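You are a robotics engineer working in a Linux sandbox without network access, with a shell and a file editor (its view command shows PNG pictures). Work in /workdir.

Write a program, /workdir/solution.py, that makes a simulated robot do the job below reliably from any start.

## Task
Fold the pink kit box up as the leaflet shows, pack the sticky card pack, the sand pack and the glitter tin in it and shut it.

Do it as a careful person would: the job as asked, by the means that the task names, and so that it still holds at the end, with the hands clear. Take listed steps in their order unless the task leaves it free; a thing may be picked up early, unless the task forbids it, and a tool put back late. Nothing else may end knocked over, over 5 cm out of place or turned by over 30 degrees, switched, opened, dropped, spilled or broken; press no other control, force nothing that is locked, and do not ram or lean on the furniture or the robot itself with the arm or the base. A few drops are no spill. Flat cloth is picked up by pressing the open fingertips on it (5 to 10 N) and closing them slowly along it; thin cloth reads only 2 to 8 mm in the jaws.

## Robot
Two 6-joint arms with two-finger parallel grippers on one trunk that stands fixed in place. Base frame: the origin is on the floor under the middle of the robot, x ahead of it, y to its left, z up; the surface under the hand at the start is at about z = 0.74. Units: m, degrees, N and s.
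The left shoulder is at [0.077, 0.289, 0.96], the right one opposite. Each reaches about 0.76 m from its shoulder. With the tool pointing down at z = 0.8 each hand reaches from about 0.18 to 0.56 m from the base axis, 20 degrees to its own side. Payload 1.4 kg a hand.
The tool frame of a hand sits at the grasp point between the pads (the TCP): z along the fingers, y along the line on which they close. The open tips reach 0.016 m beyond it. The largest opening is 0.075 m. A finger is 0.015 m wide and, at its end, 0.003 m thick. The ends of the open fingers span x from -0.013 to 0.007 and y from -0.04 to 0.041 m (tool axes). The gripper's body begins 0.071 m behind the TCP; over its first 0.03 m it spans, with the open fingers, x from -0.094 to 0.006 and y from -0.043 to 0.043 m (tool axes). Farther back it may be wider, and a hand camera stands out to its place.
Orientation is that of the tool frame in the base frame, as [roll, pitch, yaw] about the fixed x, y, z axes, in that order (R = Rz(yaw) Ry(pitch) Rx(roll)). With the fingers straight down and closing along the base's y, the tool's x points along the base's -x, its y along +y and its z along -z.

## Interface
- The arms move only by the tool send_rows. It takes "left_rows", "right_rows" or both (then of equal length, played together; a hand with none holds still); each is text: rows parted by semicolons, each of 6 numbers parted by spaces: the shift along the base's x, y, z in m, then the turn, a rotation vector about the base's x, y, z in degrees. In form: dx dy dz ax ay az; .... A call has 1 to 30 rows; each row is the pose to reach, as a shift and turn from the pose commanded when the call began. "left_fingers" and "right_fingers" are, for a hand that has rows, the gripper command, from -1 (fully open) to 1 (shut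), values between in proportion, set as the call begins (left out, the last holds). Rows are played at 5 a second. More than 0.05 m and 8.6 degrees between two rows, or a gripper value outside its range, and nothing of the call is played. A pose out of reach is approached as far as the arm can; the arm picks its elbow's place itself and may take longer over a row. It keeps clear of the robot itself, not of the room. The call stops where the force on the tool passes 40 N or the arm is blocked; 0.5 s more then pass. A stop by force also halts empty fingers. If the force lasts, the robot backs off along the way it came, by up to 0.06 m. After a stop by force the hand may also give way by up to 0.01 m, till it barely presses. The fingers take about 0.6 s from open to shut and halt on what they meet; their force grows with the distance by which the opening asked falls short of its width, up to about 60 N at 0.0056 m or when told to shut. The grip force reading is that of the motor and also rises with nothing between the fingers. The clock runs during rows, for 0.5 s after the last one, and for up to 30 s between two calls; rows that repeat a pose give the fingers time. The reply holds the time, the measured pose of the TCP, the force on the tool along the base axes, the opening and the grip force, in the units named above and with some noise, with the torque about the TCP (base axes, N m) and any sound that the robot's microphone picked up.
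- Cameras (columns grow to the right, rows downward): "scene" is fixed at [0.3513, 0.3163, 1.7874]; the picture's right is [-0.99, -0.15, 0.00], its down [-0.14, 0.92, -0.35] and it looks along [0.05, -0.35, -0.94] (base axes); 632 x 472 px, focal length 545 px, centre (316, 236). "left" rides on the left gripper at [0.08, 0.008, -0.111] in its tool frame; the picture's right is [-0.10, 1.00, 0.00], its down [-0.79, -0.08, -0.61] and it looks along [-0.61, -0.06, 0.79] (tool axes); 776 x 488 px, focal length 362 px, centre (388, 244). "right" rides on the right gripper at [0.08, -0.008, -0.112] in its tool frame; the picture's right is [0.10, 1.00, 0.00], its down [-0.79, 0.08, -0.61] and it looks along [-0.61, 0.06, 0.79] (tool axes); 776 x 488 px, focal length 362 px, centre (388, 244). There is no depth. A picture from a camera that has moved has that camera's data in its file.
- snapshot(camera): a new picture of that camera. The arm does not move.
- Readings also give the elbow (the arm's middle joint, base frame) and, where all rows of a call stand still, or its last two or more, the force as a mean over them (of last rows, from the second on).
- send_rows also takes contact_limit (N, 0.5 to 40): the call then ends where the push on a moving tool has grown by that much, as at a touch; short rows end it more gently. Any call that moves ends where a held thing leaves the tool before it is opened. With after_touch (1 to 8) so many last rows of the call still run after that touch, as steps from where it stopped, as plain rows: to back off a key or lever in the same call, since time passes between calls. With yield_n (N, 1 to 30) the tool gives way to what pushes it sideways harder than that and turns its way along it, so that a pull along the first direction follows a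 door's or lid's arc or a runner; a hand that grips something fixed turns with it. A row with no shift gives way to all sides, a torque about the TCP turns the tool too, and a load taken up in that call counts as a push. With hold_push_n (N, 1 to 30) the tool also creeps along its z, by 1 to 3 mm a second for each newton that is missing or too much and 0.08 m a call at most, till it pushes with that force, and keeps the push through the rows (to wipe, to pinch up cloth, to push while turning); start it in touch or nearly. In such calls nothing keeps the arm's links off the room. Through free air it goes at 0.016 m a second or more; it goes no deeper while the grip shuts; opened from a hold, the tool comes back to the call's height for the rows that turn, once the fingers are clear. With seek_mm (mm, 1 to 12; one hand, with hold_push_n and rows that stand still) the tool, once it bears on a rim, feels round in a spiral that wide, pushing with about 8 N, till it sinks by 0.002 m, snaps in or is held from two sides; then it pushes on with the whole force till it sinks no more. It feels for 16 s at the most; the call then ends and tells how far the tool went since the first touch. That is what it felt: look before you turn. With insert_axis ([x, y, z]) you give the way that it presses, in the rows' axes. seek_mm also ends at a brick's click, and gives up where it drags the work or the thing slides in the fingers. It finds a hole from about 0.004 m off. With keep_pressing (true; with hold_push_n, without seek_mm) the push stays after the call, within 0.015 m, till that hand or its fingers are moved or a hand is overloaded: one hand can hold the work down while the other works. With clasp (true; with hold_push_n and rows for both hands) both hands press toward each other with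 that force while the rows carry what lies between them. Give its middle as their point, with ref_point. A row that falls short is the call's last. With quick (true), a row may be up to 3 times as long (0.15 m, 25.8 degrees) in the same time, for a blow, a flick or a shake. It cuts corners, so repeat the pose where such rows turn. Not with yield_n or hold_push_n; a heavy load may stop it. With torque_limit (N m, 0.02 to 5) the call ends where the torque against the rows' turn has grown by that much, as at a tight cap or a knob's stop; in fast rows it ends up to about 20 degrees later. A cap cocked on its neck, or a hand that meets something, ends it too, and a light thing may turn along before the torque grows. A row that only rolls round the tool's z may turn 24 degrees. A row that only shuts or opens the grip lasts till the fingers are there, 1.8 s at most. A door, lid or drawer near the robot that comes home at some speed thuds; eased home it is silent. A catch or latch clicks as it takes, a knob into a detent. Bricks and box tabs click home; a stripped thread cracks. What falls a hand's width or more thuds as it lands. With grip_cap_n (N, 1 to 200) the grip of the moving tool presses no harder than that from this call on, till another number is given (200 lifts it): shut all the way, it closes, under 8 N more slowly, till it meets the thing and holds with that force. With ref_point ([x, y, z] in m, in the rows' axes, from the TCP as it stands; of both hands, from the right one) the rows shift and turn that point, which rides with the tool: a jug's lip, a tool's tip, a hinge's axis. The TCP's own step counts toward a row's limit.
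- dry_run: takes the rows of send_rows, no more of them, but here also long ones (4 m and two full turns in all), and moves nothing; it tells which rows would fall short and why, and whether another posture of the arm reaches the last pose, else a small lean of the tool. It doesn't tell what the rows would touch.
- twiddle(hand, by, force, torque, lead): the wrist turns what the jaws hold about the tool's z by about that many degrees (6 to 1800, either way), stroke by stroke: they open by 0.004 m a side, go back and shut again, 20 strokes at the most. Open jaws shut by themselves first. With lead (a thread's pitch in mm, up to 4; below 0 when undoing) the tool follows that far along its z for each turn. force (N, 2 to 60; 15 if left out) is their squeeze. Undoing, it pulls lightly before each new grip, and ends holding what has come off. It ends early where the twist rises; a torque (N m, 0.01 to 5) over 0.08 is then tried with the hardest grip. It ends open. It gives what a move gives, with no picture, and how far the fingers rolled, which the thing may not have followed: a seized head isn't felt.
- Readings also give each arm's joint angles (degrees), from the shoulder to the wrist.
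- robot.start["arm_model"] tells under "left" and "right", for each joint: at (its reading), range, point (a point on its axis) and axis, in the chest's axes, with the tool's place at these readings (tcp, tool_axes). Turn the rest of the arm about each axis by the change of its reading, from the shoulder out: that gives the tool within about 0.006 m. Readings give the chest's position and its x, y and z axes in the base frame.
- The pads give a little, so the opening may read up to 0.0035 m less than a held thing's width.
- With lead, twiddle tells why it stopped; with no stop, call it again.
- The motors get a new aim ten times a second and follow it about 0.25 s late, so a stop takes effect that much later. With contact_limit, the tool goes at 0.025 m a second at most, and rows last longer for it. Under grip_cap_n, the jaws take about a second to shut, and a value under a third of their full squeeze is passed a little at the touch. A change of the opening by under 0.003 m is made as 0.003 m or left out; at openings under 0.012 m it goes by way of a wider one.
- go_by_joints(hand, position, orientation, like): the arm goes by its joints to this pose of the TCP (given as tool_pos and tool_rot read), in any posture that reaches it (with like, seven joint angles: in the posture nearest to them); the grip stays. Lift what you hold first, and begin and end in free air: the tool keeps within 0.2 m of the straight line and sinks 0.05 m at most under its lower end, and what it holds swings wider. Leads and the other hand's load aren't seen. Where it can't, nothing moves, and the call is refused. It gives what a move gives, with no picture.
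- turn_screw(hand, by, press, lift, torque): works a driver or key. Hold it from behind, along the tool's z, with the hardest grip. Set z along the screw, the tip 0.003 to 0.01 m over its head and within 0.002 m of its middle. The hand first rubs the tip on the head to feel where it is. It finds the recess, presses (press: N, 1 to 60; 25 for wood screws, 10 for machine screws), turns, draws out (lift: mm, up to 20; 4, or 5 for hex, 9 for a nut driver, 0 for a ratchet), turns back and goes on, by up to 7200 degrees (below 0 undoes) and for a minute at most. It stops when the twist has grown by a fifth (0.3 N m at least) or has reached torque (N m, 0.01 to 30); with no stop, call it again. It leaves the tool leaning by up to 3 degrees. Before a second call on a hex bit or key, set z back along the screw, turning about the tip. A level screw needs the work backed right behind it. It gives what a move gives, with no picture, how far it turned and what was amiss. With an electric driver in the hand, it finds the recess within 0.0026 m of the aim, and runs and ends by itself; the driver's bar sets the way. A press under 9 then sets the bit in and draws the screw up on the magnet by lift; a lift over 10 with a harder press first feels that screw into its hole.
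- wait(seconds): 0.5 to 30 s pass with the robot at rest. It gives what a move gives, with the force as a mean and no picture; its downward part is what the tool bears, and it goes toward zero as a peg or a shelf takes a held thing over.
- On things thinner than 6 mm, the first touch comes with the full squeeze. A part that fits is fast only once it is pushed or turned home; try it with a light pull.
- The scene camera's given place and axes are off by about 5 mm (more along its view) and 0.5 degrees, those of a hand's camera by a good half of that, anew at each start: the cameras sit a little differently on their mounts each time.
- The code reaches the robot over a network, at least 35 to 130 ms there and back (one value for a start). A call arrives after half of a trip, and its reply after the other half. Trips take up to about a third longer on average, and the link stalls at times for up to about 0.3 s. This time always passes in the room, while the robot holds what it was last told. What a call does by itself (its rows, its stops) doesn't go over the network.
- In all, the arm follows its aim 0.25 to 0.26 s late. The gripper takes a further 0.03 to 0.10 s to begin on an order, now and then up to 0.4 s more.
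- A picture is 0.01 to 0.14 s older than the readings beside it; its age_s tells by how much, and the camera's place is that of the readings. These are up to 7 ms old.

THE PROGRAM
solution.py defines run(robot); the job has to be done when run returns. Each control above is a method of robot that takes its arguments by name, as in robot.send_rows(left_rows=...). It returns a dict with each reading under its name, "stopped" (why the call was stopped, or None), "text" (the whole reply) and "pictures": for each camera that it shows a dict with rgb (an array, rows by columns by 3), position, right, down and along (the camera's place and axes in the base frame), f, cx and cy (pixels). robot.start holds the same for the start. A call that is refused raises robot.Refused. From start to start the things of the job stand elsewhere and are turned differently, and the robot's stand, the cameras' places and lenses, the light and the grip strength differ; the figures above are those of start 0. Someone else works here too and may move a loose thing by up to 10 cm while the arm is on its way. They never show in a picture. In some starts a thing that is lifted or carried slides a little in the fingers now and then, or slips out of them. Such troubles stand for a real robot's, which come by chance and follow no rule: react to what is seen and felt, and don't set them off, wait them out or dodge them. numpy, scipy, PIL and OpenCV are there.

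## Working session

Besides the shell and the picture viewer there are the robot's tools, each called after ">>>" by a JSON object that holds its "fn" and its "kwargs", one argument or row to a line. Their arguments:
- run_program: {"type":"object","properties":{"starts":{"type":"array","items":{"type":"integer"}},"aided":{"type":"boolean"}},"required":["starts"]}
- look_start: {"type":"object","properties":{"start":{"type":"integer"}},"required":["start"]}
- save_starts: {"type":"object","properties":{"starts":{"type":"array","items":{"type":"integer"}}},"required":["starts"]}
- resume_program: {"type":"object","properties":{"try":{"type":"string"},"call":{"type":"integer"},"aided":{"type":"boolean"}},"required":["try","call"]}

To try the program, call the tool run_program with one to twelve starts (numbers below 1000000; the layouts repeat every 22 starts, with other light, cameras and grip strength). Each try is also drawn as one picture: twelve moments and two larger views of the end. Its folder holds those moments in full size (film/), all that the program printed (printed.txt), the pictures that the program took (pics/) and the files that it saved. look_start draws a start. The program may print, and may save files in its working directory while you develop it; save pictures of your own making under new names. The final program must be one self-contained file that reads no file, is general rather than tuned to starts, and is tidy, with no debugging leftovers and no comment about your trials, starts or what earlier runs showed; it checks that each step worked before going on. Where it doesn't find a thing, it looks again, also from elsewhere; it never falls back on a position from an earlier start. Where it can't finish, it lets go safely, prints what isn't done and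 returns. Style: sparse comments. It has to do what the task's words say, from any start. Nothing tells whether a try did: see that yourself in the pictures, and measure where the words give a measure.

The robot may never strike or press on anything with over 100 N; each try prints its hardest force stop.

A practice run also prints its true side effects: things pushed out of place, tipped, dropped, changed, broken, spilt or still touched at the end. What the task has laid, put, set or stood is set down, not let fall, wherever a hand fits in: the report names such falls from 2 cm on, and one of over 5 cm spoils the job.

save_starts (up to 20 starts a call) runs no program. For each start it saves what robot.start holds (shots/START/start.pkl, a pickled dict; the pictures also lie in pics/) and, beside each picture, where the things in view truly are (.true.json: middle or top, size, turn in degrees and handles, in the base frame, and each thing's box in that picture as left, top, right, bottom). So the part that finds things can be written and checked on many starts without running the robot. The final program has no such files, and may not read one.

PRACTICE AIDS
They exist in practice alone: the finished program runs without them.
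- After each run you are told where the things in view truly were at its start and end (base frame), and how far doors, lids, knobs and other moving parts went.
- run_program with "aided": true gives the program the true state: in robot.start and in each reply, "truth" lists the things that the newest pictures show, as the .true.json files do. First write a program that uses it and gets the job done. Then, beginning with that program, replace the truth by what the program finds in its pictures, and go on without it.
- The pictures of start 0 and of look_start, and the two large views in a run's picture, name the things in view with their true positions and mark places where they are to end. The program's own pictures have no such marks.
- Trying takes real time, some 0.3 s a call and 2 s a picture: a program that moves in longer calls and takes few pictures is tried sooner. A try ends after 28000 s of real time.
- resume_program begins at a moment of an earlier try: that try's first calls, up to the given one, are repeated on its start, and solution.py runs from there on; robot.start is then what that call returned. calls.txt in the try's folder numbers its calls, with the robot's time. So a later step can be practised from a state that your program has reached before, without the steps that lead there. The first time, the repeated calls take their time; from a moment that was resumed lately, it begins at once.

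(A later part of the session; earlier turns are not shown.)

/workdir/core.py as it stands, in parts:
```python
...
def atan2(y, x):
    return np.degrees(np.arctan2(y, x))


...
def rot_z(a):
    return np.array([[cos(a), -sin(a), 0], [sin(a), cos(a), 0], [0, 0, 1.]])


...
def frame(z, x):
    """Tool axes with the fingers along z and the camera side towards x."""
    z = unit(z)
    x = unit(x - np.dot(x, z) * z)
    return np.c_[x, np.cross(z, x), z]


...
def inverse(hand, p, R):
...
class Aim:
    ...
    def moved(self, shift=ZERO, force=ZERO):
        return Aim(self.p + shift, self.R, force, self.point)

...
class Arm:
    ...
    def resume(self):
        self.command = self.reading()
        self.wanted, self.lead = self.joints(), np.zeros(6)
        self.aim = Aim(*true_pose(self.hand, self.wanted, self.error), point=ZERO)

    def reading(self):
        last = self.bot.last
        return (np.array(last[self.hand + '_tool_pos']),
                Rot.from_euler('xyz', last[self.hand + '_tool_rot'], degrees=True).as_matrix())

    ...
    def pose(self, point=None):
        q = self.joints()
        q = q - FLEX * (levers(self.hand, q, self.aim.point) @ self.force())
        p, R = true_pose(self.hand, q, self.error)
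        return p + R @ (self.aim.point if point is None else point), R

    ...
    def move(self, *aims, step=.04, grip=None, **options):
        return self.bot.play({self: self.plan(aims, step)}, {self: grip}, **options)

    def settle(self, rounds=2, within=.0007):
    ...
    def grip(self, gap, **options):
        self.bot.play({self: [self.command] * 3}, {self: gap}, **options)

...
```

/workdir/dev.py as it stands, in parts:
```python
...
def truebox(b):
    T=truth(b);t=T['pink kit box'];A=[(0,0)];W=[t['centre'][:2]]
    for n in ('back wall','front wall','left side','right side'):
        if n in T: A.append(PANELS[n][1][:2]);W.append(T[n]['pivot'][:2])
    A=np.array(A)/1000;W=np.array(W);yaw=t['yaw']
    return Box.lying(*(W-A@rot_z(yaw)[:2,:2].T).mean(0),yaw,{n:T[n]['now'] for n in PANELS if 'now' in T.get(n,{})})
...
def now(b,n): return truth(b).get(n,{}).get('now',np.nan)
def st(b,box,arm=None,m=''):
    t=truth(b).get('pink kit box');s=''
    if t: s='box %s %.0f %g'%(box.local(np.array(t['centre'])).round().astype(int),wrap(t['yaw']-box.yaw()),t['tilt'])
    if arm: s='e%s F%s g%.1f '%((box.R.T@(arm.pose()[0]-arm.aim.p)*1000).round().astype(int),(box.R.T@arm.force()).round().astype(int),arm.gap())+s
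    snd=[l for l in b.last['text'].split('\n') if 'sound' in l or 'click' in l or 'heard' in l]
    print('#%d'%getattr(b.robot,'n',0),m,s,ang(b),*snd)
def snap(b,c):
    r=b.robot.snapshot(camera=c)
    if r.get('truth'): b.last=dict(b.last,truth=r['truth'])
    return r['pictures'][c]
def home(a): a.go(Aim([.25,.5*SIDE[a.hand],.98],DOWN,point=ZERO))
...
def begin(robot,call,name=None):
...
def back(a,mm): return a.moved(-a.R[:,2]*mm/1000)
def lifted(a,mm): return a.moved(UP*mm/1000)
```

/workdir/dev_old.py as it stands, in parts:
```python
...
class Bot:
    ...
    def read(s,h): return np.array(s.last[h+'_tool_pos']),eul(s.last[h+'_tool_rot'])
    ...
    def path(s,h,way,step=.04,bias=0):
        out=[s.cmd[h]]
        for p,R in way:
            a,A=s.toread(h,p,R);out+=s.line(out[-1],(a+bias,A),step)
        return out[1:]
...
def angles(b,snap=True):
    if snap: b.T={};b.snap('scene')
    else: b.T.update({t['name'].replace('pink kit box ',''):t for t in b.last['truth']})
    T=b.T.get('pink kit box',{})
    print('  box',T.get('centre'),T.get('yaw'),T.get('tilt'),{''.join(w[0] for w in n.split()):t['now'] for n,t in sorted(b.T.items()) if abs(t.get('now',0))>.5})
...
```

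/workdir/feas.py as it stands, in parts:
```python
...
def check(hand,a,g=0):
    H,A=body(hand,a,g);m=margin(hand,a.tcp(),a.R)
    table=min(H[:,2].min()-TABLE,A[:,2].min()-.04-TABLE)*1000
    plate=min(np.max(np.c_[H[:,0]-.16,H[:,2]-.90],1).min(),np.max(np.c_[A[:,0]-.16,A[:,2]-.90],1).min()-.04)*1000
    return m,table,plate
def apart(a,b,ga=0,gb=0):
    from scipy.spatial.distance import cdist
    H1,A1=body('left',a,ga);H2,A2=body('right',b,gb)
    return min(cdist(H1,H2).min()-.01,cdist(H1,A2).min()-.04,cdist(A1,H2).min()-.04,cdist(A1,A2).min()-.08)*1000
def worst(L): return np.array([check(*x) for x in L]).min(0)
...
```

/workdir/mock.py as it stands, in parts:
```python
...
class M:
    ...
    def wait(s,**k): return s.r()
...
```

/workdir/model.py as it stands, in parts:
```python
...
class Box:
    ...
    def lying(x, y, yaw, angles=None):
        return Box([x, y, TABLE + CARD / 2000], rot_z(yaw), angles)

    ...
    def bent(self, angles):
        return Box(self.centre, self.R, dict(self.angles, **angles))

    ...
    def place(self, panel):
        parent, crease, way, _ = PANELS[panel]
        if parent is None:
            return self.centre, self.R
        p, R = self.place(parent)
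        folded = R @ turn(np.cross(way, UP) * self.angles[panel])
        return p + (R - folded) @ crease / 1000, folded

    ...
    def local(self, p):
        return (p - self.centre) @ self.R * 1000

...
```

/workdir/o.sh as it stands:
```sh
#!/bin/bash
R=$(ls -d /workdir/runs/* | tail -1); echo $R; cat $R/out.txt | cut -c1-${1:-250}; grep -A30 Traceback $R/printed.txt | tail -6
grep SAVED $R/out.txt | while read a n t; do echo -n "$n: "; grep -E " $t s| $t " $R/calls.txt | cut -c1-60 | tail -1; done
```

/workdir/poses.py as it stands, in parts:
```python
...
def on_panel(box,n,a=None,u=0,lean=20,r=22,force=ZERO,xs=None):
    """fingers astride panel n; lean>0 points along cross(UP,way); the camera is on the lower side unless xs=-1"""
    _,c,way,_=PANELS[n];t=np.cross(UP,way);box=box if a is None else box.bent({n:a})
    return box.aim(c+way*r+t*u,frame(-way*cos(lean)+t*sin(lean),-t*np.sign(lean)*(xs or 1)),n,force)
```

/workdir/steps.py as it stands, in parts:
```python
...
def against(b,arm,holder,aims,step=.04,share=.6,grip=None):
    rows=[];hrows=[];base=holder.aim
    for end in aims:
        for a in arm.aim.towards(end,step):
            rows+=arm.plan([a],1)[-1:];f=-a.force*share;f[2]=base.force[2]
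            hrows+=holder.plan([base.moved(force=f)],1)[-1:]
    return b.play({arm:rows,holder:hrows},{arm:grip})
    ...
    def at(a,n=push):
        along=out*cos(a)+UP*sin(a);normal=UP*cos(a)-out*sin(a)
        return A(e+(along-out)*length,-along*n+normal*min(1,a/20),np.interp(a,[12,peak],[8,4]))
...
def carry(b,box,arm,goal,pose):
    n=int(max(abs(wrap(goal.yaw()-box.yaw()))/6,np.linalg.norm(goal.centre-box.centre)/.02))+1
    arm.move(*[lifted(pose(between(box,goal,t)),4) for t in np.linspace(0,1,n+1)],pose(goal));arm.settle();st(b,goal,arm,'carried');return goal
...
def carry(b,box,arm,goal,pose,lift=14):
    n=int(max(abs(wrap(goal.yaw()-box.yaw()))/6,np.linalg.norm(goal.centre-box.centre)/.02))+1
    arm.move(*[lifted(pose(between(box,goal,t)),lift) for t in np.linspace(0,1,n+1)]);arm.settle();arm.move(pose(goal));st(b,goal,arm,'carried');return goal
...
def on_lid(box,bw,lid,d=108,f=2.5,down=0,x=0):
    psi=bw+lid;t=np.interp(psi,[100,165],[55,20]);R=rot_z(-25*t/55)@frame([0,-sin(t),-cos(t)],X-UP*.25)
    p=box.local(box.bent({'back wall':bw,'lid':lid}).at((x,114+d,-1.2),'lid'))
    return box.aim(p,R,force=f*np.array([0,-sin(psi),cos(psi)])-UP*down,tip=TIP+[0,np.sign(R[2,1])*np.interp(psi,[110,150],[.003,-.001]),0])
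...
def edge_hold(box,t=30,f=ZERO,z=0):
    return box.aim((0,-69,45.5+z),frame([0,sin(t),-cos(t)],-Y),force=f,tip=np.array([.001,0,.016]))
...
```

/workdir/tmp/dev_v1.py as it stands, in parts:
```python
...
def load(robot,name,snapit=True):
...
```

```bash
cd /workdir; cat >> steps.py <<'E'
def back_up(b,box,W,H):
    held=W.aim.moved();a=on_lid(box,0,0);S=lambda y,z:box.aim((0,y,z),box.R.T@a.R)
    H.go(S(305,70));W.move(lifted(held,35),step=.02)
    H.move(S(300,8),grip=0);H.settle();H.move(S(255,8));st(b,box,H,'under')
    W.move(held,held.moved(force=-UP*6),step=.01)
    for seg in ([(12,8),(30,13),(45,14)],[(60,15),(75,16),(90,18)],[(70,10),(45,2)]):
        H.move(*[on_lid(box,*v,d=143,f=1.6 if v[1]>2 else 0) for v in seg],step=.025);st(b,box,H,seg[-1])
    H.move(back(H.aim,50));W.move(held);st(b,box,H,'off')
def front(box,xs=1,l=10,force=ZERO): return box.aim((0,-65.5,24),frame([-xs*sin(l),0,-cos(l)],X*xs),force=force)
def wing(box,s,a,lean=65,y=204,r=23): return on_panel(box,HAND[s]+'lid wing',a,s*(y-178),-s*lean,r)
def wingfold(b,box,H,s,peak=152):
    P=lambda a:wing(box,s,a);H.go(back(P(0),50));H.move(back(P(0),35),grip=26);H.move(P(0),step=.02);H.settle();H.grip(0);st(b,box,H,'wing')
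    H.move(*[P(a) for a in np.linspace(0,peak,11)[1:]]);wait(b,2);st(b,box,H,'peak')
    H.move(*[P(a) for a in np.linspace(peak,86,5)]);H.grip(22);H.move(back(H.aim,55));st(b,box,H,'off')
def tuckfold(b,box,H,peak=130,lean=15):
    bw=box.angles['back wall'];P=lambda w,a:on_panel(box.bent({'back wall':w}),'lid flap',a,0,lean,18)
    H.go(back(P(bw,0),50));H.move(back(P(bw,0),35),grip=26);H.move(P(bw,0),step=.02);H.settle();H.grip(0);st(b,box,H,'flap')
    H.move(*[P(np.interp(a,[0,90],[bw,12]),a) for a in np.linspace(0,peak,11)[1:]]);wait(b,2);st(b,box,H,'peak')
    H.move(*[P(w,a) for w,a in np.linspace((12,peak),(28,.65*(peak-12)),5)]);H.grip(22);H.move(back(H.aim,55));st(b,box,H,'off')
E
cat > solution.py <<'E'
import sys
sys.path.insert(0,'/workdir')
from steps import *
def run(robot):
    b,L,R=begin(robot,188);box=truebox(b);print(box.centre*1000,box.yaw(),L.aim.R,box.local(L.aim.p))
    held=L.aim.moved();p=box.local(held.p);A=box.R.T@held.R;pose=lambda bx:bx.aim(p,A)
    back_up(b,box,L,R);box=box.bent({'back wall':now(b,'back wall'),'lid':now(b,'lid')} if now(b,'back wall')>30 else {'back wall':50,'lid':4})
    R.move(lifted(R.aim,60));home(R)
    box=carry(b,box,L,Box.lying(.5,.02,130,box.angles),pose,lift=6);L.move(L.aim.moved(force=-UP*6))
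    wingfold(b,box,R,1);wingfold(b,box,R,-1);home(R)
    box=carry(b,box,L,Box.lying(.42,-.02,180,box.angles),pose,lift=6);L.move(L.aim.moved(force=-UP*6))
    tuckfold(b,box,R);home(R);snap(b,'scene');st(b,box,R)
E
python3 mock.py
```

```text
Traceback (most recent call last):
  File "/workdir/mock.py", line 24, in <module>
    runpy.run_path('/workdir/solution.py')['run'](M());print('mock ok',file=sys.stderr)
    ~~~~~~~~~~~~~~~~~~~~~~~~~~~~~~~~~~~~~~~~~~~~~^^^^^
  File "/workdir/solution.py", line 5, in run
    b,L,R=begin(robot,188);box=truebox(b);print(box.centre*1000,box.yaw(),L.aim.R,box.local(L.aim.p))
                               ~~~~~~~^^^
  File "/workdir/dev.py", line 7, in truebox
    T=truth(b);t=T['pink kit box'];A=[(0,0)];W=[t['centre'][:2]]
                 ~^^^^^^^^^^^^^^^^
KeyError: 'pink kit box'
```

```bash
cd /workdir; ls -t tmp/st/188_*; cat runs/041_start1/solution.py; cat runs/041_start1/out.txt | cut -c1-150; sed -n '186,190p' runs/041_start1/calls.txt | cut -c1-100; grep -n "truly, at the end" -r runs/041_start1/printed.txt | cut -c1-200; python3 -c "
import pickle,glob
for f in glob.glob('tmp/st/188_*'):
    d,m,n=pickle.load(open(f,'rb'));print(f,[t['name'] for t in m['truth'] or []],d['left']['aim'].p,d['left']['aim'].R)"
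```

```text
tmp/st/188_a31d13e2799b.pkl
import sys
sys.path.insert(0,'/workdir')
from steps import *
def run(robot):
    b,L,R=begin(robot,179);box=truebox(b)
    take(b,box,L,on_front(box),go=False);letgo(b,box,R);R.move(lifted(R.aim,40).moved(np.array([0,-.08,0])))
    prebend(b,box,L);release(b,box,L,30);home(L);snap(b,'scene');box=truebox(b)
    pose=lambda bx:on_side(bx,-1,89,y=30,lean=-30)
    take(b,box,R,pose(box),go=False);box=carry(b,box,R,Box.lying(.575,-.06,120,box.angles),pose);release(b,box,R);home(R);snap(b,'scene');box=truebox(b);print(box.centre,box.yaw())
    flapfold(b,box,R,'left lid wing',135,-12,28);home(R);snap(b,'scene');box=truebox(b)
    flapfold(b,box,R,'right lid wing',135,12,-12);home(R);snap(b,'scene');box=truebox(b);st(b,box,R)
#184 taken e[-1 -1 -2] F[0 0 1] g8.5 box [0 0 2] 0 1 fw=90 iw=100 lbe=92 lfe=90 ls=89 rbe=94 rfe=90 rs=89 wt=80
#187 released e[-6 -1  1] F[ 2 -1  0] g25.1 box [-1 -1  2] 0 1 fw=90 iw=100 lbe=92 lfe=90 ls=89 rbe=94 rfe=90 rs=89 wt=80
186 258.3 s send_rows
187 259.3 s send_rows
188 260.5 s send_rowsTraceback (most recent call last):
  File "<string>", line 4, in <module>
    d,m,n=pickle.load(open(f,'rb'));print(f,[t['name'] for t in m['truth'] or []],d['left']['aim'].p,d['left']['aim'].R)
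                                                                ~^^^^^^^^^
KeyError: 'truth'
```

```bash
cd /workdir; python3 - <<'E'
s=open('solution.py').read()
s=s.replace("box=truebox(b);print(box.centre*1000,box.yaw(),L.aim.R,box.local(L.aim.p))","Rb=L.aim.R@frame(-UP,X).T;box=Box.lying(*(L.aim.p-Rb@[0,-.0655,0])[:2],atan2(Rb[1,0],Rb[0,0]));print(box.centre*1000,box.yaw())")
open('solution.py','w').write(s)
E
python3 mock.py; head -3 tmp/out.txt
```

```text
[419.2 -13.  741.2] -178.0
#194 under e[-2 -1  3] F[1 1 0] g2.0  
#196 (45, 14) e[-1 -2  3] F[1 1 1] g2.0  Traceback (most recent call last):
  File "/workdir/mock.py", line 24, in <module>
    runpy.run_path('/workdir/solution.py')['run'](M());print('mock ok',file=sys.stderr)
    ~~~~~~~~~~~~~~~~~~~~~~~~~~~~~~~~~~~~~~~~~~~~~^^^^^
  File "/workdir/solution.py", line 9, in run
    box=carry(b,box,L,Box.lying(.5,.02,130,box.angles),pose,lift=6);L.move(L.aim.moved(force=-UP*6))
  File "/workdir/steps.py", line 108, in carry
    arm.move(*[lifted(pose(between(box,goal,t)),lift) for t in np.linspace(0,1,n+1)]);arm.settle();arm.move(pose(goal));st(b,goal,arm,'carried');return goal
    ~~~~~~~~^^^^^^^^^^^^^^^^^^^^^^^^^^^^^^^^^^^^^^^^^^^^^^^^^^^^^^^^^^^^^^^^^^^^^^^^^
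  File "/workdir/core.py", line 237, in move
    return self.bot.play({self: self.plan(aims, step)}, {self: grip}, **options)
                                ~~~~~~~~~^^^^^^^^^^^^
  File "/workdir/core.py", line 230, in plan
    q = self.solve(self.aim)
  File "/workdir/core.py", line 214, in solve
    raise Failed('a pose is out of reach')
core.Failed: a pose is out of reach
```

```bash
cd /workdir; python3 - <<'E'
s=open('solution.py').read()
s=s.replace("held=L.aim.moved();p=box.local(held.p);A=box.R.T@held.R;pose=lambda bx:bx.aim(p,A)","pose=lambda bx:front(bx,l=15);L.grip(20);L.move(pose(box));L.grip(0)")
open('solution.py','w').write(s)
E
python3 mock.py
```

```text
Traceback (most recent call last):
  File "/workdir/mock.py", line 24, in <module>
    runpy.run_path('/workdir/solution.py')['run'](M());print('mock ok',file=sys.stderr)
    ~~~~~~~~~~~~~~~~~~~~~~~~~~~~~~~~~~~~~~~~~~~~~^^^^^
  File "/workdir/solution.py", line 9, in run
    box=carry(b,box,L,Box.lying(.5,.02,130,box.angles),pose,lift=6);L.move(L.aim.moved(force=-UP*6))
  File "/workdir/steps.py", line 108, in carry
    arm.move(*[lifted(pose(between(box,goal,t)),lift) for t in np.linspace(0,1,n+1)]);arm.settle();arm.move(pose(goal));st(b,goal,arm,'carried');return goal
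    ~~~~~~~~^^^^^^^^^^^^^^^^^^^^^^^^^^^^^^^^^^^^^^^^^^^^^^^^^^^^^^^^^^^^^^^^^^^^^^^^^
  File "/workdir/core.py", line 237, in move
    return self.bot.play({self: self.plan(aims, step)}, {self: grip}, **options)
                                ~~~~~~~~~^^^^^^^^^^^^
  File "/workdir/core.py", line 230, in plan
    q = self.solve(self.aim)
  File "/workdir/core.py", line 214, in solve
    raise Failed('a pose is out of reach')
core.Failed: a pose is out of reach
```

```bash
cd /workdir; cat > tmp/scan.py <<'E'
import sys;sys.path.insert(0,'/workdir')
from steps import *
for P in ((.419,-.013,-178),(.5,.02,130),(.5,.05,130),(.48,.04,130),(.42,-.02,180)):
  box=Box.lying(*P);print(P,[(xs,l,round(feas.check('left',front(box,xs,l))[0])) for xs in (1,) for l in (0,10,15,20,25,30,35)], inverse('left',front(box,1,25).tcp(),front(box,1,25).R))
E
python3 tmp/scan.py
```

```text
(0.419, -0.013, -178) [(1, 0, 33), (1, 10, 48), (1, 15, 55), (1, 20, 62), (1, 25, 69), (1, 30, 66), (1, 35, 61)] [ 37.71  37.45 103.4   19.42 105.66  36.97]
(0.5, 0.02, 130) [(1, 0, -99), (1, 10, -99), (1, 15, 13), (1, 20, 32), (1, 25, 44), (1, 30, 53), (1, 35, 62)] [ 24.29  58.71  63.79  34.71  79.44 -23.57]
(0.5, 0.05, 130) [(1, 0, -99), (1, 10, -99), (1, 15, 25), (1, 20, 39), (1, 25, 49), (1, 30, 58), (1, 35, 65)] [ 21.17  55.89  69.19  32.7   78.24 -26.51]
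(0.48, 0.04, 130) [(1, 0, -99), (1, 10, 20), (1, 15, 35), (1, 20, 47), (1, 25, 56), (1, 30, 64), (1, 35, 71)] [ 23.12  52.36  76.02  29.04  78.98 -24.68]
(0.42, -0.02, 180) [(1, 0, 31), (1, 10, 47), (1, 15, 54), (1, 20, 61), (1, 25, 68), (1, 30, 68), (1, 35, 63)] [ 38.06  38.44 101.66  19.74 105.1   35.36]
```

```bash
cd /workdir; sed -i 's/front(bx,l=15)/front(bx,l=22)/; s/Box.lying(.5,.02,130/Box.lying(.5,.04,130/' solution.py; python3 mock.py
```

```text
MOCK ['right'] [ 15. 165.   5. 109.] [10, 172]
MOCK ['right'] [ 49. 153.   1. 132.] [10, 172]
MOCK ['right'] [ 50. 127.   2. 134.] [10, 172]
MOCK ['right'] [ 49. 131.   5. 133.] [10, 172]
MOCK ['right'] [ 50. 127.   4. 137.] [10, 172]
MOCK ['right'] [ 50. 127.   4. 137.] [10, 172]
MOCK ['right'] [ 37. 136.  12.  50.] [10, 173]
mock ok
```

```bash
cd /workdir; sed -i 's/front(bx,l=22)/front(bx,l=25)/; s/Box.lying(.5,.04,130/Box.lying(.52,.045,131/' solution.py; python3 mock.py
```

```text
MOCK ['right'] [ 16. 165.  11. 109.] [10, 172]
MOCK ['right'] [ 51. 127.  13. 125.] [10, 172]
mock ok
```

>>> {"fn": "resume_program", "kwargs": {
  "try": "041_start1",
  "call": 188,
  "aided": true
}}

```text
start 1: the program ran to its end; ended at 375 s after 61 calls; force stops 0; side effects: kit box front is still touched; kit box inner is still touched; picture: runs/051_start1/film.png
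truly, at the start (base frame, m): pink kit box middle [0.416, -0.038, 0.741], turned -92.0 degrees; sticky card pack middle [0.37, -0.352, 0.748], turned 7.0 degrees; pink kit box inside top [0.417, -0.038, 0.743], turned -92.0 degrees; sand pack middle [0.609, 0.262, 0.749], turned 132.0 degrees; glitter tin middle [0.383, 0.231, 0.749], turned -76.0 degrees; pink kit box right front ear middle [0.319, -0.134, 0.741], turned to -0.0 degrees (shut 90.0, open 0.0); pink kit box right side middle [0.413, -0.137, 0.741], turned to -0.0 degrees (shut 90.0, open 0.0); pink kit box front wall middle [0.324, -0.035, 0.741], turned to -0.0 degrees (shut 90.0, open 0.0); pink kit box right back ear middle [0.504, -0.139, 0.741], turned to 0.0 degrees (shut 90.0, open 0.0); pink kit box wall top middle [0.298, -0.035, 0.741], turned to -0.0 degrees (shut 90.0, open 0.0); pink kit box left front ear middle [0.324, 0.064, 0.741], turned to -0.0 degrees (shut 90.0, open 0.0); pink kit box inner wall middle [0.273, -0.034, 0.741], turned to 0.0 degrees (shut 90.0, open 0.0); pink kit box left side middle [0.419, 0.061, 0.741], turned to -0.0 degrees (shut 90.0, open 0.0); pink kit box back wall middle [0.507, -0.04, 0.741], turned to -0.0 degrees (shut 90.0, open 0.0); pink kit box right lid wing middle [0.594, -0.132, 0.741], turned to 0.0 degrees (shut 90.0, open 0.0); pink kit box left back ear middle [0.51, 0.058, 0.741], turned to 0.0 degrees (shut 90.0, open 0.0)
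truly, at the end (base frame, m): pink kit box middle [0.421, -0.025, 0.742], turned -180.0 degrees; sticky card pack middle [0.37, -0.352, 0.748], turned 7.0 degrees; pink kit box inside top [0.421, -0.026, 0.744], turned -180.0 degrees; sand pack middle [0.609, 0.262, 0.749], turned 132.0 degrees; glitter tin middle [0.383, 0.231, 0.749], turned -76.0 degrees; pink kit box wall top middle [0.421, 0.041, 0.787], turned to 78.3 degrees (shut 90.0, open 0.0); pink kit box inner wall middle [0.421, 0.038, 0.766], turned to 102.1 degrees (shut 90.0, open 0.0); pink kit box front wall middle [0.421, 0.045, 0.764], turned to 89.6 degrees (shut 90.0, open 0.0); pink kit box left front ear middle [0.469, 0.041, 0.765], turned to 89.6 degrees (shut 90.0, open 0.0); pink kit box right side middle [0.344, -0.025, 0.765], turned to 88.7 degrees (shut 90.0, open 0.0); pink kit box left side middle [0.498, -0.024, 0.765], turned to 88.7 degrees (shut 90.0, open 0.0); pink kit box right back ear middle [0.37, -0.088, 0.765], turned to 94.4 degrees (shut 90.0, open 0.0); pink kit box left back ear middle [0.473, -0.09, 0.765], turned to 91.5 degrees (shut 90.0, open 0.0); pink kit box back wall middle [0.421, -0.114, 0.753], turned to 26.2 degrees (shut 90.0, open 0.0); pink kit box lid middle [0.421, -0.191, 0.793], turned to 1.7 degrees (shut 90.0, open 0.0); pink kit box left lid wing middle [0.495, -0.185, 0.809], turned to 85.5 degrees (shut 90.0, open 0.0)
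truly, parts that move: pink kit box right front ear turns from 90 (shut) to 0 (open) degrees: -0 at the start, -0 to 90 on the way, 89.6 at the end; pink kit box right side turns from 90 (shut) to 0 (open) degrees: -0 at the start, -0 to 88.7 on the way, 88.7 at the end; pink kit box front wall turns from 90 (shut) to 0 (open) degrees: -0 at the start, -0 to 90.5 on the way, 89.6 at the end; pink kit box right back ear turns from 90 (shut) to 0 (open) degrees: 0 at the start, 0 to 94.5 on the way, 94.4 at the end; pink kit box wall top turns from 90 (shut) to 0 (open) degrees: -0 at the start, -0 to 80.2 on the way, 78.3 at the end; pink kit box left front ear turns from 90 (shut) to 0 (open) degrees: -0 at the start, -0 to 90 on the way, 89.6 at the end; pink kit box inner wall turns from 90 (shut) to 0 (open) degrees: 0 at the start, 0 to 102.1 on the way, 102.1 at the end; pink kit box left side turns from 90 (shut) to 0 (open) degrees: -0 at the start, -0 to 88.7 on the way, 88.7 at the end
```

```bash
cd /workdir; ./o.sh 200
```

```text
/workdir/runs/051_start1
[419.2 -13.  741.2] -178.0
#197 under e[ 4 -2  1] F[-2  0 -1] g0.0 box [-1 -2 34] 0 1 fw=90 iw=102 lfe=90 ls=89 rbe=94 rfe=90 rs=89 wt=79
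#199 (45, 14) e[1 0 1] F[-1 -3 -1] g0.0 box [-1 -3  1] 1 0 fw=90 iw=102 lfe=90 ls=89 l=15 lf=3 rbe=94 rfe=90 rs=89 wt=79
#200 (90, 18) e[-1 -1  1] F[ 0 -1 -1] g0.0 box [-1 -3  1] 1 0 bw=91 fw=90 iw=102 lfe=90 ls=89 l=14 lf=3 rfe=90 rs=89 wt=79
#201 (45, 2) e[-1  0 -1] F[2 2 2] g0.0 box [-1 -3  0] 1 0 fw=90 iw=102 lfe=90 ls=89 l=3 lf=2 rbe=94 rfe=90 rs=89 wt=79
#203 off e[ 2 -1 -1] F[1 3 4] g0.0 box [-1 -3  1] 1 0 bw=37 fw=90 iw=102 lbe=92 lfe=90 ls=89 l=2 rbe=94 rfe=90 rs=89 wt=79
#209 carried e[ 1 -2  1] F[-1  0 -1] g8.5 box [ 1 -1  2] 0 1 bw=36 fw=90 iw=102 lbe=92 lfe=90 ls=89 l=2 rbe=94 rfe=90 rs=89 wt=79
STOP None ["right hand out of reach, approached as far as the arm can: row 22 (row 22: the arm would meet the robot's body; short by 0.004 m and 1.0 degrees)"]
STOP None ["right hand out of reach, approached as far as the arm can: row 1 (row 1: the arm would meet the robot's body; short by 0.014 m and 2.0 degrees)"]
STOP None ["right hand out of reach, approached as far as the arm can: row 1 (row 1: the arm would meet the robot's body; short by 0.015 m and 1.0 degrees)"]
#214 wing e[ 0 -1  0] F[0 1 0] g0.0 box [-1 -2  0] 0 0 fw=90 iw=102 lbe=92 lfe=90 ls=89 l=2 rbe=94 rfe=90 rs=89 wt=79
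#216 peak e[ 0  0 -3] F[-4  6  8] g0.0 box [-1 -2  0] 0 0 bw=36 fw=90 iw=102 lfe=90 ls=89 l=2 rbe=94 rfe=90 rs=89 wt=78
#219 off e[ 2 -7 -2] F[-2 13 23] g22.1 box [-1 -2  0] 0 0 fw=90 iw=102 lbe=92 lfe=90 ls=89 l=2 rbe=94 rfe=90 rs=89 wt=78
#225 wing e[ 1  0 -4] F[-2  5  4] g2.1 box [-1 -2  1] 0 0 fw=90 iw=102 lbe=92 lfe=90 ls=89 l=3 rbe=94 rfe=90 rs=89 wt=78
#227 peak e[ 3  0 -2] F[1 3 4] g2.1 box [-1 -1  0] 0 0 bw=34 fw=90 iw=102 lfe=90 llw=152 ls=89 l=6 lf=-4 rbe=94 rfe=90 rs=89 wt=78
#230 off e[ 1 -2 -3] F[ 1  9 20] g22.1 box [-2 -2  0] 1 0 fw=90 iw=102 lbe=92 lfe=90 llw=86 ls=89 l=2 rbe=94 rfe=90 rs=89 wt=78
#235 carried e[ 2 -1  0] F[-1  0  1] g8.5 box [ 0 -1  1] 0 0 bw=36 fw=90 iw=102 lbe=92 lfe=90 llw=86 ls=89 l=2 rbe=94 rfe=90 rs=89 wt=78
#242 flap e[ 1 -1 -5] F[1 3 5] g2.1 box [-1  0  1] 0 0 fw=90 iw=102 lfe=90 llw=86 ls=89 l=2 lf=2 rbe=94 rfe=90 rs=89 wt=78
#244 peak e[ 1 -6 -6] F[-1  3  3] g2.1 box [-2  2  0] 0 0 bw=10 fw=90 iw=102 lfe=90 llw=86 ls=89 l=2 lf=131 rfe=90 rs=89 wt=78
#247 off e[-5 -4 -3] F[ 5 -1 17] g22.1 box [-1  5  1] 0 0 fw=90 iw=102 lfe=90 llw=86 ls=89 l=2 lf=73 rbe=94 rfe=90 rs=89 wt=78
#249  e[-1 -1 -3] F[-1 -2 19] g22.1 box [-1  5  1] 0 0 bw=26 fw=90 iw=102 lbe=92 lfe=90 ls=89 l=2 rbe=94 rfe=90 rs=89 wt=78
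```

```bash
cd /workdir; cat > tmp/scan.py <<'E'
import sys;sys.path.insert(0,'/workdir')
from steps import *
for S in ((1,),(-1,),(1,-1)):
 res=[]
 for lean in (55,65):
  for x in (.46,.5,.54,.58):
   for y in (-.05,0,.05,.1):
    for yaw in (110,120,130,140,150,160):
     sc=[]
     for bw in (35,50):
      box=Box.lying(x,y,yaw,{'back wall':bw,'lid':2});W=front(box,1,28)
      P=[wing(box,s,a,lean) for s in S for a in (0,50,90,120,152)]+[back(wing(box,s,a,lean),45) for s in S for a in (0,86)]
      w=feas.worst([('right',p) for p in P]);ap=min(feas.apart(W,p) for p in P);wl=feas.check('left',W);sc.append([*w,wl[0],ap])
     w=np.min(sc,0);res.append((min(w[0],w[3],(w[2]-20)/2,w[4]/2),lean,x,y,yaw,*w))
 res.sort(reverse=True);print(S);print(np.array(res[:6]).round(2))
E
python3 tmp/scan.py
```

```text
(1,)
[[ -3.4   65.     0.58   0.1  150.     4.25  68.91  13.2   38.44  73.84]
 [ -5.2   65.     0.58   0.05 150.    17.6   68.91   9.61  30.14  81.32]
 [ -5.57  65.     0.54   0.   160.     0.58  68.91   8.86  47.71  82.79]
 [ -5.67  65.     0.58   0.   150.     9.18  68.91   8.67  14.56  82.79]
 [ -5.71  65.     0.54   0.1  160.    12.89  68.91   8.58  62.85  82.79]
 [ -5.85  65.     0.54   0.05 160.     6.56  68.91   8.31  56.7   82.79]]
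(-1,)
[[ 23.88  65.     0.5    0.1  130.    24.82  68.91  67.76  60.29  88.95]
 [ 23.88  65.     0.5    0.05 130.    28.35  68.91  67.76  54.57  88.95]
 [ 23.88  65.     0.5    0.   130.    30.26  68.91  67.76  45.95  88.95]
 [ 23.42  65.     0.5    0.   140.    23.42  68.91  73.27  53.06  88.95]
 [ 23.28  65.     0.5   -0.05 130.    23.28  68.91  67.76  33.    88.95]
 [ 23.24  65.     0.5    0.05 140.    23.24  68.91  74.33  61.15  88.95]]
(1, -1)
[[-15.58  65.     0.54   0.05 140.     9.25  68.91 -11.15  44.15  67.79]
 [-15.58  65.     0.54   0.   140.    10.8   68.91 -11.15  33.93  75.27]
 [-15.58  65.     0.54  -0.05 140.     3.72  68.91 -11.15  15.82  81.01]
 [-19.98  65.     0.54   0.05 120.    20.42  68.91 -19.96  22.58  13.36]
 [-20.52  65.     0.54   0.1  130.    16.19  68.91 -21.04  42.36  31.56]
 [-20.52  65.     0.54   0.   130.    24.67  68.91 -21.04  22.49  53.58]]
```

```bash
cd /workdir; cat > tmp/scan.py <<'E'
import sys;sys.path.insert(0,'/workdir')
from steps import *
for lean in (10,25,40,55,70):
  res=[]
  for x in (.46,.5,.54,.58):
   for y in (-.1,-.05,0,.05,.1):
    for yaw in (90,105,120,135,150,165):
     for top in (20,45,70):
      sc=[]
      for bw in (35,52):
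       box=Box.lying(x,y,yaw,{'back wall':bw,'lid':2});W=front(box,1,28);up=box.bent({'back wall':top})
       P=[wing(box,1,30,lean),back(wing(box,1,30,lean),40),back(wing(box,1,86,lean),40)]+([wing(up,1,a,lean) for a in (90,120,152)] if bw==35 else [])
       w=feas.worst([('right',p) for p in P]);wl=feas.check('left',W)
       if min(w[0],wl[0])<0: sc.append([-9]*5);break
       ap=min(feas.apart(W,p) for p in P);sc.append([*w,wl[0],ap])
      w=np.min(sc,0);res.append((min(w[0],w[3],(w[2]-20)/2,w[4]/2,w[1]/2),lean,top,x,y,yaw,*w))
  res.sort(reverse=True);print(np.array(res[:4]).round(2))
E
python3 tmp/scan.py
```

```text
[[-14.5   10.    70.     0.58   0.1  165.    -9.    -9.    -9.    -9.    -9.  ]
 [-14.5   10.    70.     0.58   0.1  150.    -9.    -9.    -9.    -9.    -9.  ]
 [-14.5   10.    70.     0.58   0.1  135.    -9.    -9.    -9.    -9.    -9.  ]
 [-14.5   10.    70.     0.58   0.1  120.    -9.    -9.    -9.    -9.    -9.  ]]
[[-14.5   25.    70.     0.58   0.1  165.    -9.    -9.    -9.    -9.    -9.  ]
 [-14.5   25.    70.     0.58   0.1  150.    -9.    -9.    -9.    -9.    -9.  ]
 [-14.5   25.    70.     0.58   0.1  135.    -9.    -9.    -9.    -9.    -9.  ]
 [-14.5   25.    70.     0.58   0.1  120.    -9.    -9.    -9.    -9.    -9.  ]]
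[[ -7.02  40.    20.     0.5   -0.05 150.     3.58  72.02   5.96  47.76  28.67]
 [ -7.02  40.    45.     0.5   -0.1  135.     3.82  99.99   5.96  16.96  23.45]
 [ -7.02  40.    20.     0.5   -0.1  135.     3.82  72.02   5.96  16.96  23.45]
 [ -7.02  40.    20.     0.5   -0.1  150.     7.29  72.02   5.96  31.75  28.67]]
[[ 10.96  55.    45.     0.54  -0.05 150.    14.47 108.84  41.91  27.43  61.05]
 [ 10.96  55.    20.     0.54  -0.05 150.    18.79  70.57  41.91  27.43  61.05]
 [ 10.96  55.    45.     0.54   0.   150.    13.97 108.84  41.91  41.91  60.71]
 [ 10.96  55.    20.     0.54   0.   150.    13.97  70.57  41.91  41.91  60.71]]
[[ 26.66  70.    20.     0.54   0.1  165.    26.66  65.53  77.09  65.14 101.  ]
 [ 26.39  70.    20.     0.54   0.05 165.    26.39  65.53  77.64  58.91 101.  ]
 [ 25.66  70.    45.     0.54   0.1  165.    25.66 107.09  77.09  65.14 101.  ]
 [ 23.88  70.    45.     0.54   0.05 165.    23.88 107.09  77.64  58.91 101.  ]]
```

```bash
cd /workdir; cat >> steps.py <<'E'
def wing(box,s,a,lean=68,y=204,r=24): return on_panel(box,HAND[s]+'lid wing',a,s*(y-178),-s*lean,r)
def wingfold(b,box,H,s,peak=152,a0=20):
    P=lambda a:wing(box,s,a);H.go(back(P(a0),45));H.move(back(P(a0),35),grip=32);H.move(P(a0),step=.02);H.settle();H.grip(0);st(b,box,H,'wing')
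    H.move(*[P(a) for a in np.linspace(a0,peak,11)[1:]]);wait(b,2);st(b,box,H,'peak')
    H.move(*[P(a) for a in np.linspace(peak,86,5)]);H.grip(22);H.move(back(H.aim,45));st(b,box,H,'off')
def horn(box,z=0,f=ZERO,y=-66,t=30):
    return box.aim((0,y,46.7+z),frame([0,sin(t),-cos(t)],X),force=f,tip=np.array([.001,.006,.016]))
def on_lid(box,bw,lid,d=108,f=2.5,down=0,x=0):
    psi=bw+lid;t=np.interp(psi,[100,165],[55,25]);R=rot_z(-25*t/55)@frame([0,-sin(t),-cos(t)],X)
    p=box.local(box.bent({'back wall':bw,'lid':lid}).at((x,114+d,-1.2),'lid'))
    return box.aim(p,R,force=f*np.array([0,-sin(psi),cos(psi)])-UP*down,tip=TIP+[0,np.sign(R[2,1])*np.interp(psi,[110,150],[.003,-.001]),0])
def shut(b,box,W,H,bw0):
    H.go(back(on_lid(box,bw0-12,0,110,0),50));H.move(on_lid(box,bw0-12,0,110,0),grip=0)
    H.move(*[on_lid(box,*v,d=110,f=2) for v in ((bw0+10,8),(60,12),(80,14),(90,16),(70,8),(50,4))]);st(b,box,H,'raised')
    W.move(W.aim.moved(),grip=24);W.move(back(W.aim,50));W.move(horn(box,30),grip=6);W.move(horn(box,6));W.settle();W.move(horn(box,-1),step=.003);st(b,box,W,'edge')
    W.move(horn(box,f=[0,3,-20]));st(b,box,W,'press')
    H.move(*[on_lid(box,*v,d=98) for v in ((70,10),(90,14))])
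    for l in (30,45,55,62,68,74,80):
        H.move(on_lid(box,90,l,98,f=3),step=.015);st(b,box,H,l)
    W.move(horn(box),horn(box,8,y=-90),horn(box,40,y=-130));st(b,box,H,'free')
    H.move(on_lid(box,90,90,98,f=5),step=.005);st(b,box,H,90)
    H.move(on_lid(box,90,90,98,f=20));wait(b,3);st(b,box,H,'pressed')
    H.move(on_lid(box,90,90,98,f=0),lifted(H.aim,70),step=.015);st(b,box,H,'off');home(H);home(W);wait(b,10);snap(b,'scene');st(b,box,H,'end')
E
cat > solution.py <<'E'
import sys
sys.path.insert(0,'/workdir')
from steps import *
def run(robot):
    b,L,R=begin(robot,230);box=Box.lying(.52,.045,131,{'back wall':36,'lid':2});pose=lambda bx:front(bx,l=25)
    home(R)
    box=carry(b,box,L,Box.lying(.54,.07,162,box.angles),pose,lift=6);L.move(L.aim.moved(force=-UP*6))
    wingfold(b,box,R,1);R.move(lifted(R.aim,50))
    box=carry(b,box,L,Box.lying(.42,-.02,180,box.angles),pose,lift=6);L.move(L.aim.moved(force=-UP*6))
    tuckfold(b,box,R,135);R.move(lifted(R.aim,50));snap(b,'scene');st(b,box,R)
    shut(b,box,L,R,26)
E
python3 mock.py
```

```text
MOCK ['left'] [  7. 136. 108. 548.] [11, 202]
mock ok
```

>>> {"fn": "resume_program", "kwargs": {
  "try": "051_start1",
  "call": 230,
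  "aided": true
}}

```text
start 1: the program ran to its end; ended at 462 s after 64 calls; force stops 0; side effects: none; picture: runs/052_start1/film.png
truly, at the start (base frame, m): pink kit box middle [0.416, -0.038, 0.741], turned -92.0 degrees; sticky card pack middle [0.37, -0.352, 0.748], turned 7.0 degrees; pink kit box inside top [0.417, -0.038, 0.743], turned -92.0 degrees; sand pack middle [0.609, 0.262, 0.749], turned 132.0 degrees; glitter tin middle [0.383, 0.231, 0.749], turned -76.0 degrees; pink kit box right front ear middle [0.319, -0.134, 0.741], turned to -0.0 degrees (shut 90.0, open 0.0); pink kit box right side middle [0.413, -0.137, 0.741], turned to -0.0 degrees (shut 90.0, open 0.0); pink kit box front wall middle [0.324, -0.035, 0.741], turned to -0.0 degrees (shut 90.0, open 0.0); pink kit box right back ear middle [0.504, -0.139, 0.741], turned to 0.0 degrees (shut 90.0, open 0.0); pink kit box wall top middle [0.298, -0.035, 0.741], turned to -0.0 degrees (shut 90.0, open 0.0); pink kit box left front ear middle [0.324, 0.064, 0.741], turned to -0.0 degrees (shut 90.0, open 0.0); pink kit box inner wall middle [0.273, -0.034, 0.741], turned to 0.0 degrees (shut 90.0, open 0.0); pink kit box left side middle [0.419, 0.061, 0.741], turned to -0.0 degrees (shut 90.0, open 0.0); pink kit box back wall middle [0.507, -0.04, 0.741], turned to -0.0 degrees (shut 90.0, open 0.0); pink kit box right lid wing middle [0.594, -0.132, 0.741], turned to 0.0 degrees (shut 90.0, open 0.0); pink kit box left back ear middle [0.51, 0.058, 0.741], turned to 0.0 degrees (shut 90.0, open 0.0)
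truly, at the end (base frame, m): pink kit box middle [0.423, -0.021, 0.741], turned 179.0 degrees; sticky card pack middle [0.37, -0.352, 0.748], turned 7.0 degrees; pink kit box inside top [0.423, -0.023, 0.743], turned 179.0 degrees; sand pack middle [0.609, 0.262, 0.749], turned 132.0 degrees; glitter tin middle [0.383, 0.231, 0.749], turned -76.0 degrees
truly, parts that move: pink kit box right front ear turns from 90 (shut) to 0 (open) degrees: -0 at the start, -0 to 90.2 on the way, 89.6 at the end; pink kit box right side turns from 90 (shut) to 0 (open) degrees: -0 at the start, -0 to 89.8 on the way, 89.8 at the end; pink kit box front wall turns from 90 (shut) to 0 (open) degrees: -0 at the start, -0 to 90.6 on the way, 89.5 at the end; pink kit box right back ear turns from 90 (shut) to 0 (open) degrees: 0 at the start, 0 to 94.5 on the way, 89 at the end; pink kit box wall top turns from 90 (shut) to 0 (open) degrees: -0 at the start, -0 to 80.2 on the way, 78 at the end; pink kit box left front ear turns from 90 (shut) to 0 (open) degrees: -0 at the start, -0 to 90.2 on the way, 89.6 at the end; pink kit box inner wall turns from 90 (shut) to 0 (open) degrees: 0 at the start, 0 to 102.2 on the way, 100.9 at the end; pink kit box left side turns from 90 (shut) to 0 (open) degrees: -0 at the start, -0 to 89.8 on the way, 89.8 at the end
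```

```bash
cd /workdir; ./o.sh 200
```

```text
/workdir/runs/052_start1
#235 carried e[ 3  0 -1] F[1 0 6] g8.5 box [2 1 1] 0 1 bw=36 fw=90 iw=102 lbe=92 lfe=90 llw=86 ls=89 l=2 rbe=94 rfe=90 rs=89 wt=78
#242 wing e[ 0 -2  1] F[5 6 7] g2.1 box [-1  1  1] 0 0 bw=38 fw=90 iw=102 lbe=92 lfe=90 ls=89 rbe=94 rfe=90 rlw=19 rs=89 wt=78
#244 peak e[-1 -1 -3] F[0 2 4] g2.1 box [-1  0  0] 0 0 bw=34 fw=90 iw=102 lfe=90 llw=86 ls=89 l=3 rbe=94 rfe=90 rlw=150 rs=89 wt=78
#247 off e[-4 -5 -1] F[4 4 9] g22.1 box [-2 -1  0] 0 0 bw=34 fw=90 iw=102 lbe=92 lfe=90 ls=89 l=2 rbe=94 rfe=90 rlw=84 rs=89 wt=78
#252 carried e[ 1 -1 -1] F[0 0 1] g8.5 box [-1 -1  1] 0 0 bw=34 fw=90 iw=102 lbe=92 lfe=90 ls=89 l=2 rbe=94 rfe=90 rlw=84 rs=89 wt=78
#259 flap e[ 2 -1 -6] F[1 3 5] g2.1 box [-1 -1  1] 0 0 fw=90 iw=102 lfe=90 llw=86 ls=89 l=2 lf=2 rbe=94 rfe=90 rlw=84 rs=89 wt=78
#261 peak e[-2 -7 -8] F[0 2 5] g2.1 box [-5  1  1] 0 1 bw=8 fw=90 iw=102 lfe=90 llw=86 ls=89 lf=136 rfe=90 rlw=84 rs=89 wt=78
#264 off e[-3 -6 -4] F[ 4  1 19] g22.1 box [-2  4  1] 0 1 fw=90 iw=102 lfe=90 llw=86 ls=89 lf=76 rbe=94 rfe=90 rlw=84 rs=89 wt=78
#266  e[-4 -4 -4] F[ 5 -1 22] g22.1 box [-2  4  1] 0 1 bw=25 fw=90 iw=102 lbe=92 lfe=90 ls=89 lf=76 rbe=94 rfe=90 rs=89 wt=78
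#269 raised e[-2 -2 -1] F[4 4 6] g0.0 box [-2  4  1] 0 0 fw=90 iw=102 lfe=90 llw=86 ls=89 l=4 lf=64 rbe=94 rfe=90 rs=89 wt=78
#276 edge e[1 1 0] F[ 0 -1  1] g5.3 box [-2  0  1] 0 0 fw=90 iw=101 lfe=90 llw=86 ls=89 l=4 lf=64 rbe=94 rfe=90 rs=89 wt=78
#277 press e[ 3  2 -3] F[ -1   0 -15] g4.8 box [-2  0  0] 0 0 fw=91 iw=101 lfe=90 llw=85 ls=89 l=4 lf=64 rbe=94 rfe=90 rs=89 wt=78
#279 30 e[-3 -5  3] F[4 8 6] g0.0 box [-2  0  0] 0 0 bw=91 fw=91 iw=101 lfe=90 llw=85 ls=89 l=28 lf=64 rfe=90 rs=89 wt=78
#280 45 e[-1 -4 -1] F[ 4 10 11] g0.0 box [-2  0  0] 0 0 bw=91 fw=91 iw=101 lfe=90 llw=85 ls=89 l=43 lf=64 rfe=90 rs=89 wt=78
#281 55 e[ 0 -3 -1] F[ 3  8 11] g0.0 box [-2  0  0] 0 0 bw=91 fw=91 iw=101 lfe=90 llw=86 ls=89 l=52 lf=64 rfe=90 rs=89 wt=78
#282 62 e[1 2 1] F[1 1 4] g0.0 box [-2  0  0] 0 0 bw=86 fw=89 iw=101 lfe=90 llw=86 ls=89 l=61 lf=54 rfe=90 rs=89 wt=78
#283 68 e[2 4 1] F[1 0 4] g0.0 box [-2  1  0] 0 0 bw=84 fw=89 iw=101 lfe=90 llw=86 ls=89 l=70 lf=35 rfe=90 rs=89 wt=78
#284 74 e[ 2  3 -4] F[ 1  4 11] g0.0 box [-1  3  0] 0 0 bw=86 fw=90 iw=101 lfe=90 llw=87 ls=89 l=78 lf=16 rfe=90 rs=89 wt=78
#285 80 e[ 2  4 -4] F[1 3 9] g0.0 box [-1  5  0] 0 0 bw=86 fw=90 iw=101 lfe=90 llw=87 ls=89 l=84 lf=-10 rfe=90 rs=89 wt=78
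#286 free e[ 1  4 -7] F[ 2  5 12] g0.0 box [-1  8  1] -1 0 bw=87 fw=90 iw=101 lfe=90 llw=87 ls=89 l=84 lf=-8 rfe=90 rs=89 wt=78
#287 90 e[ 1  3 -4] F[1 5 8] g0.0 box [-1  8  0] 0 0 bw=89 fw=89 iw=101 lfe=90 llw=87 ls=89 l=91 lf=-28 rfe=90 rs=89 wt=78
#289 pressed e[  1   3 -11] F[ 2  7 -2] g0.0 box [-1  8  0] 0 0 bw=88 fw=89 iw=101 lfe=90 llw=88 ls=90 l=95 lf=-75 rfe=90 rs=90 wt=78
#290 off e[-5 -1 -4] F[ 3  7 13] g0.0 box [-3  1  0] -1 0 bw=83 fw=90 iw=101 lfe=90 llw=87 ls=90 l=66 lf=-18 rfe=90 rs=90 wt=78
#294 end e[-1 -3  0] F[0 0 6] g0.0 box [-3  1  0] -1 0 
```

```bash
cd /workdir; cat >> steps.py <<'E'
def resync(b,arm):
    h=arm.hand;b.last=b.robot.go_by_joints(hand=h,position=list(np.array(b.last[h+'_tool_pos'])+[0,0,.01]),orientation=list(b.last[h+'_tool_rot']),like=list(b.last[h+'_joint angles']))
def wipe(box,u,gap,t=8,f=0):
    """anvil finger behind the lid, its tip u mm from the flap's crease"""
    R=frame([0,-cos(t),-sin(t)],X);a=box.aim((0,242-u,-2),R,'lid',tip=TIP+[0,-np.sign(R[2,1])*gap/2000,0]);a.force=box.place('lid')[1]@(-Y*f);return a
def flatten(b,box,W,H,gap=11):
    H.move(lifted(H.aim,40));H.move(lifted(wipe(box,-40,30),60),wipe(box,-40,30),grip=30);H.move(wipe(box,-8,30));H.settle();st(b,box,H,'before')
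    for u,f in ((5,6),(15,10),(25,8),(36,4)): against(b,H,W,[wipe(box,u,30,f=f)],step=.005);st(b,box,H,u)
    H.move(wipe(box,38,gap,t=0),grip=gap);H.grip(gap);wait(b,2);st(b,box,H,'flat')
    H.move(wipe(box,38,40,t=0),grip=40);H.move(wipe(box,-40,40));W.move(W.aim.moved(force=-UP*6));st(b,box,H,'off')
def shut(b,box,W,H,bw0,bw=87):
    H.move(back(on_lid(box,bw0-12,0,110,0),50),grip=0);H.move(on_lid(box,bw0-12,0,110,0))
    H.move(*[on_lid(box,*v,d=110,f=2) for v in ((bw0+10,8),(60,12),(80,14),(90,16),(70,8),(55,4))]);st(b,box,H,'raised')
    W.move(W.aim.moved(),grip=24);W.move(back(W.aim,50));W.move(edge_hold(box,z=30),grip=75);W.move(edge_hold(box,z=6));W.settle();W.move(edge_hold(box,z=-1),step=.003)
    W.move(edge_hold(box,f=[0,3,-18]));st(b,box,W,'press')
    H.move(*[on_lid(box,*v,d=98) for v in ((70,10),(90,14))])
    for l in (30,48):
        H.move(on_lid(box,90,l,98,f=3),step=.015);st(b,box,H,l)
    W.move(edge_hold(box),W.aim.moved(box.R@(-Y*.05+UP*.015)));st(b,box,W,'free')
    for l in (62,70,76,82):
        H.move(on_lid(box,bw,l,98,f=3),step=.015);st(b,box,H,l)
    H.move(on_lid(box,90,90,98,f=4),step=.005);st(b,box,H,90)
    H.move(on_lid(box,90,90,98,f=14));wait(b,3);st(b,box,H,'pressed')
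    H.move(on_lid(box,90,90,98,f=0),lifted(H.aim,70),step=.015);st(b,box,H,'off');wait(b,10);st(b,box,H,'end')
E
cat > solution.py <<'E'
import sys
sys.path.insert(0,'/workdir')
from steps import *
def run(robot):
    b,L,R=begin(robot,252);box=Box.lying(.42,-.02,180,{'back wall':34,'lid':2})
    if 'truth' in robot.start and robot.start['time']>0:
        p=np.array(b.last['right_tool_pos'])+[0,0,.01];Rr=R.reading()[1];resync(b,R);R.resume();R.command=(p,Rr)
    L.move(L.aim.moved(force=-UP*6))
    tuckfold(b,box,R,135);box=box.bent({'back wall':25,'lid':1})
    flatten(b,box,L,R)
    shut(b,box,L,R,26)
E
python3 mock.py
```

```text
MOCK ['right'] [  6. 115. 123. 176.] [10, 209]
mock ok
```

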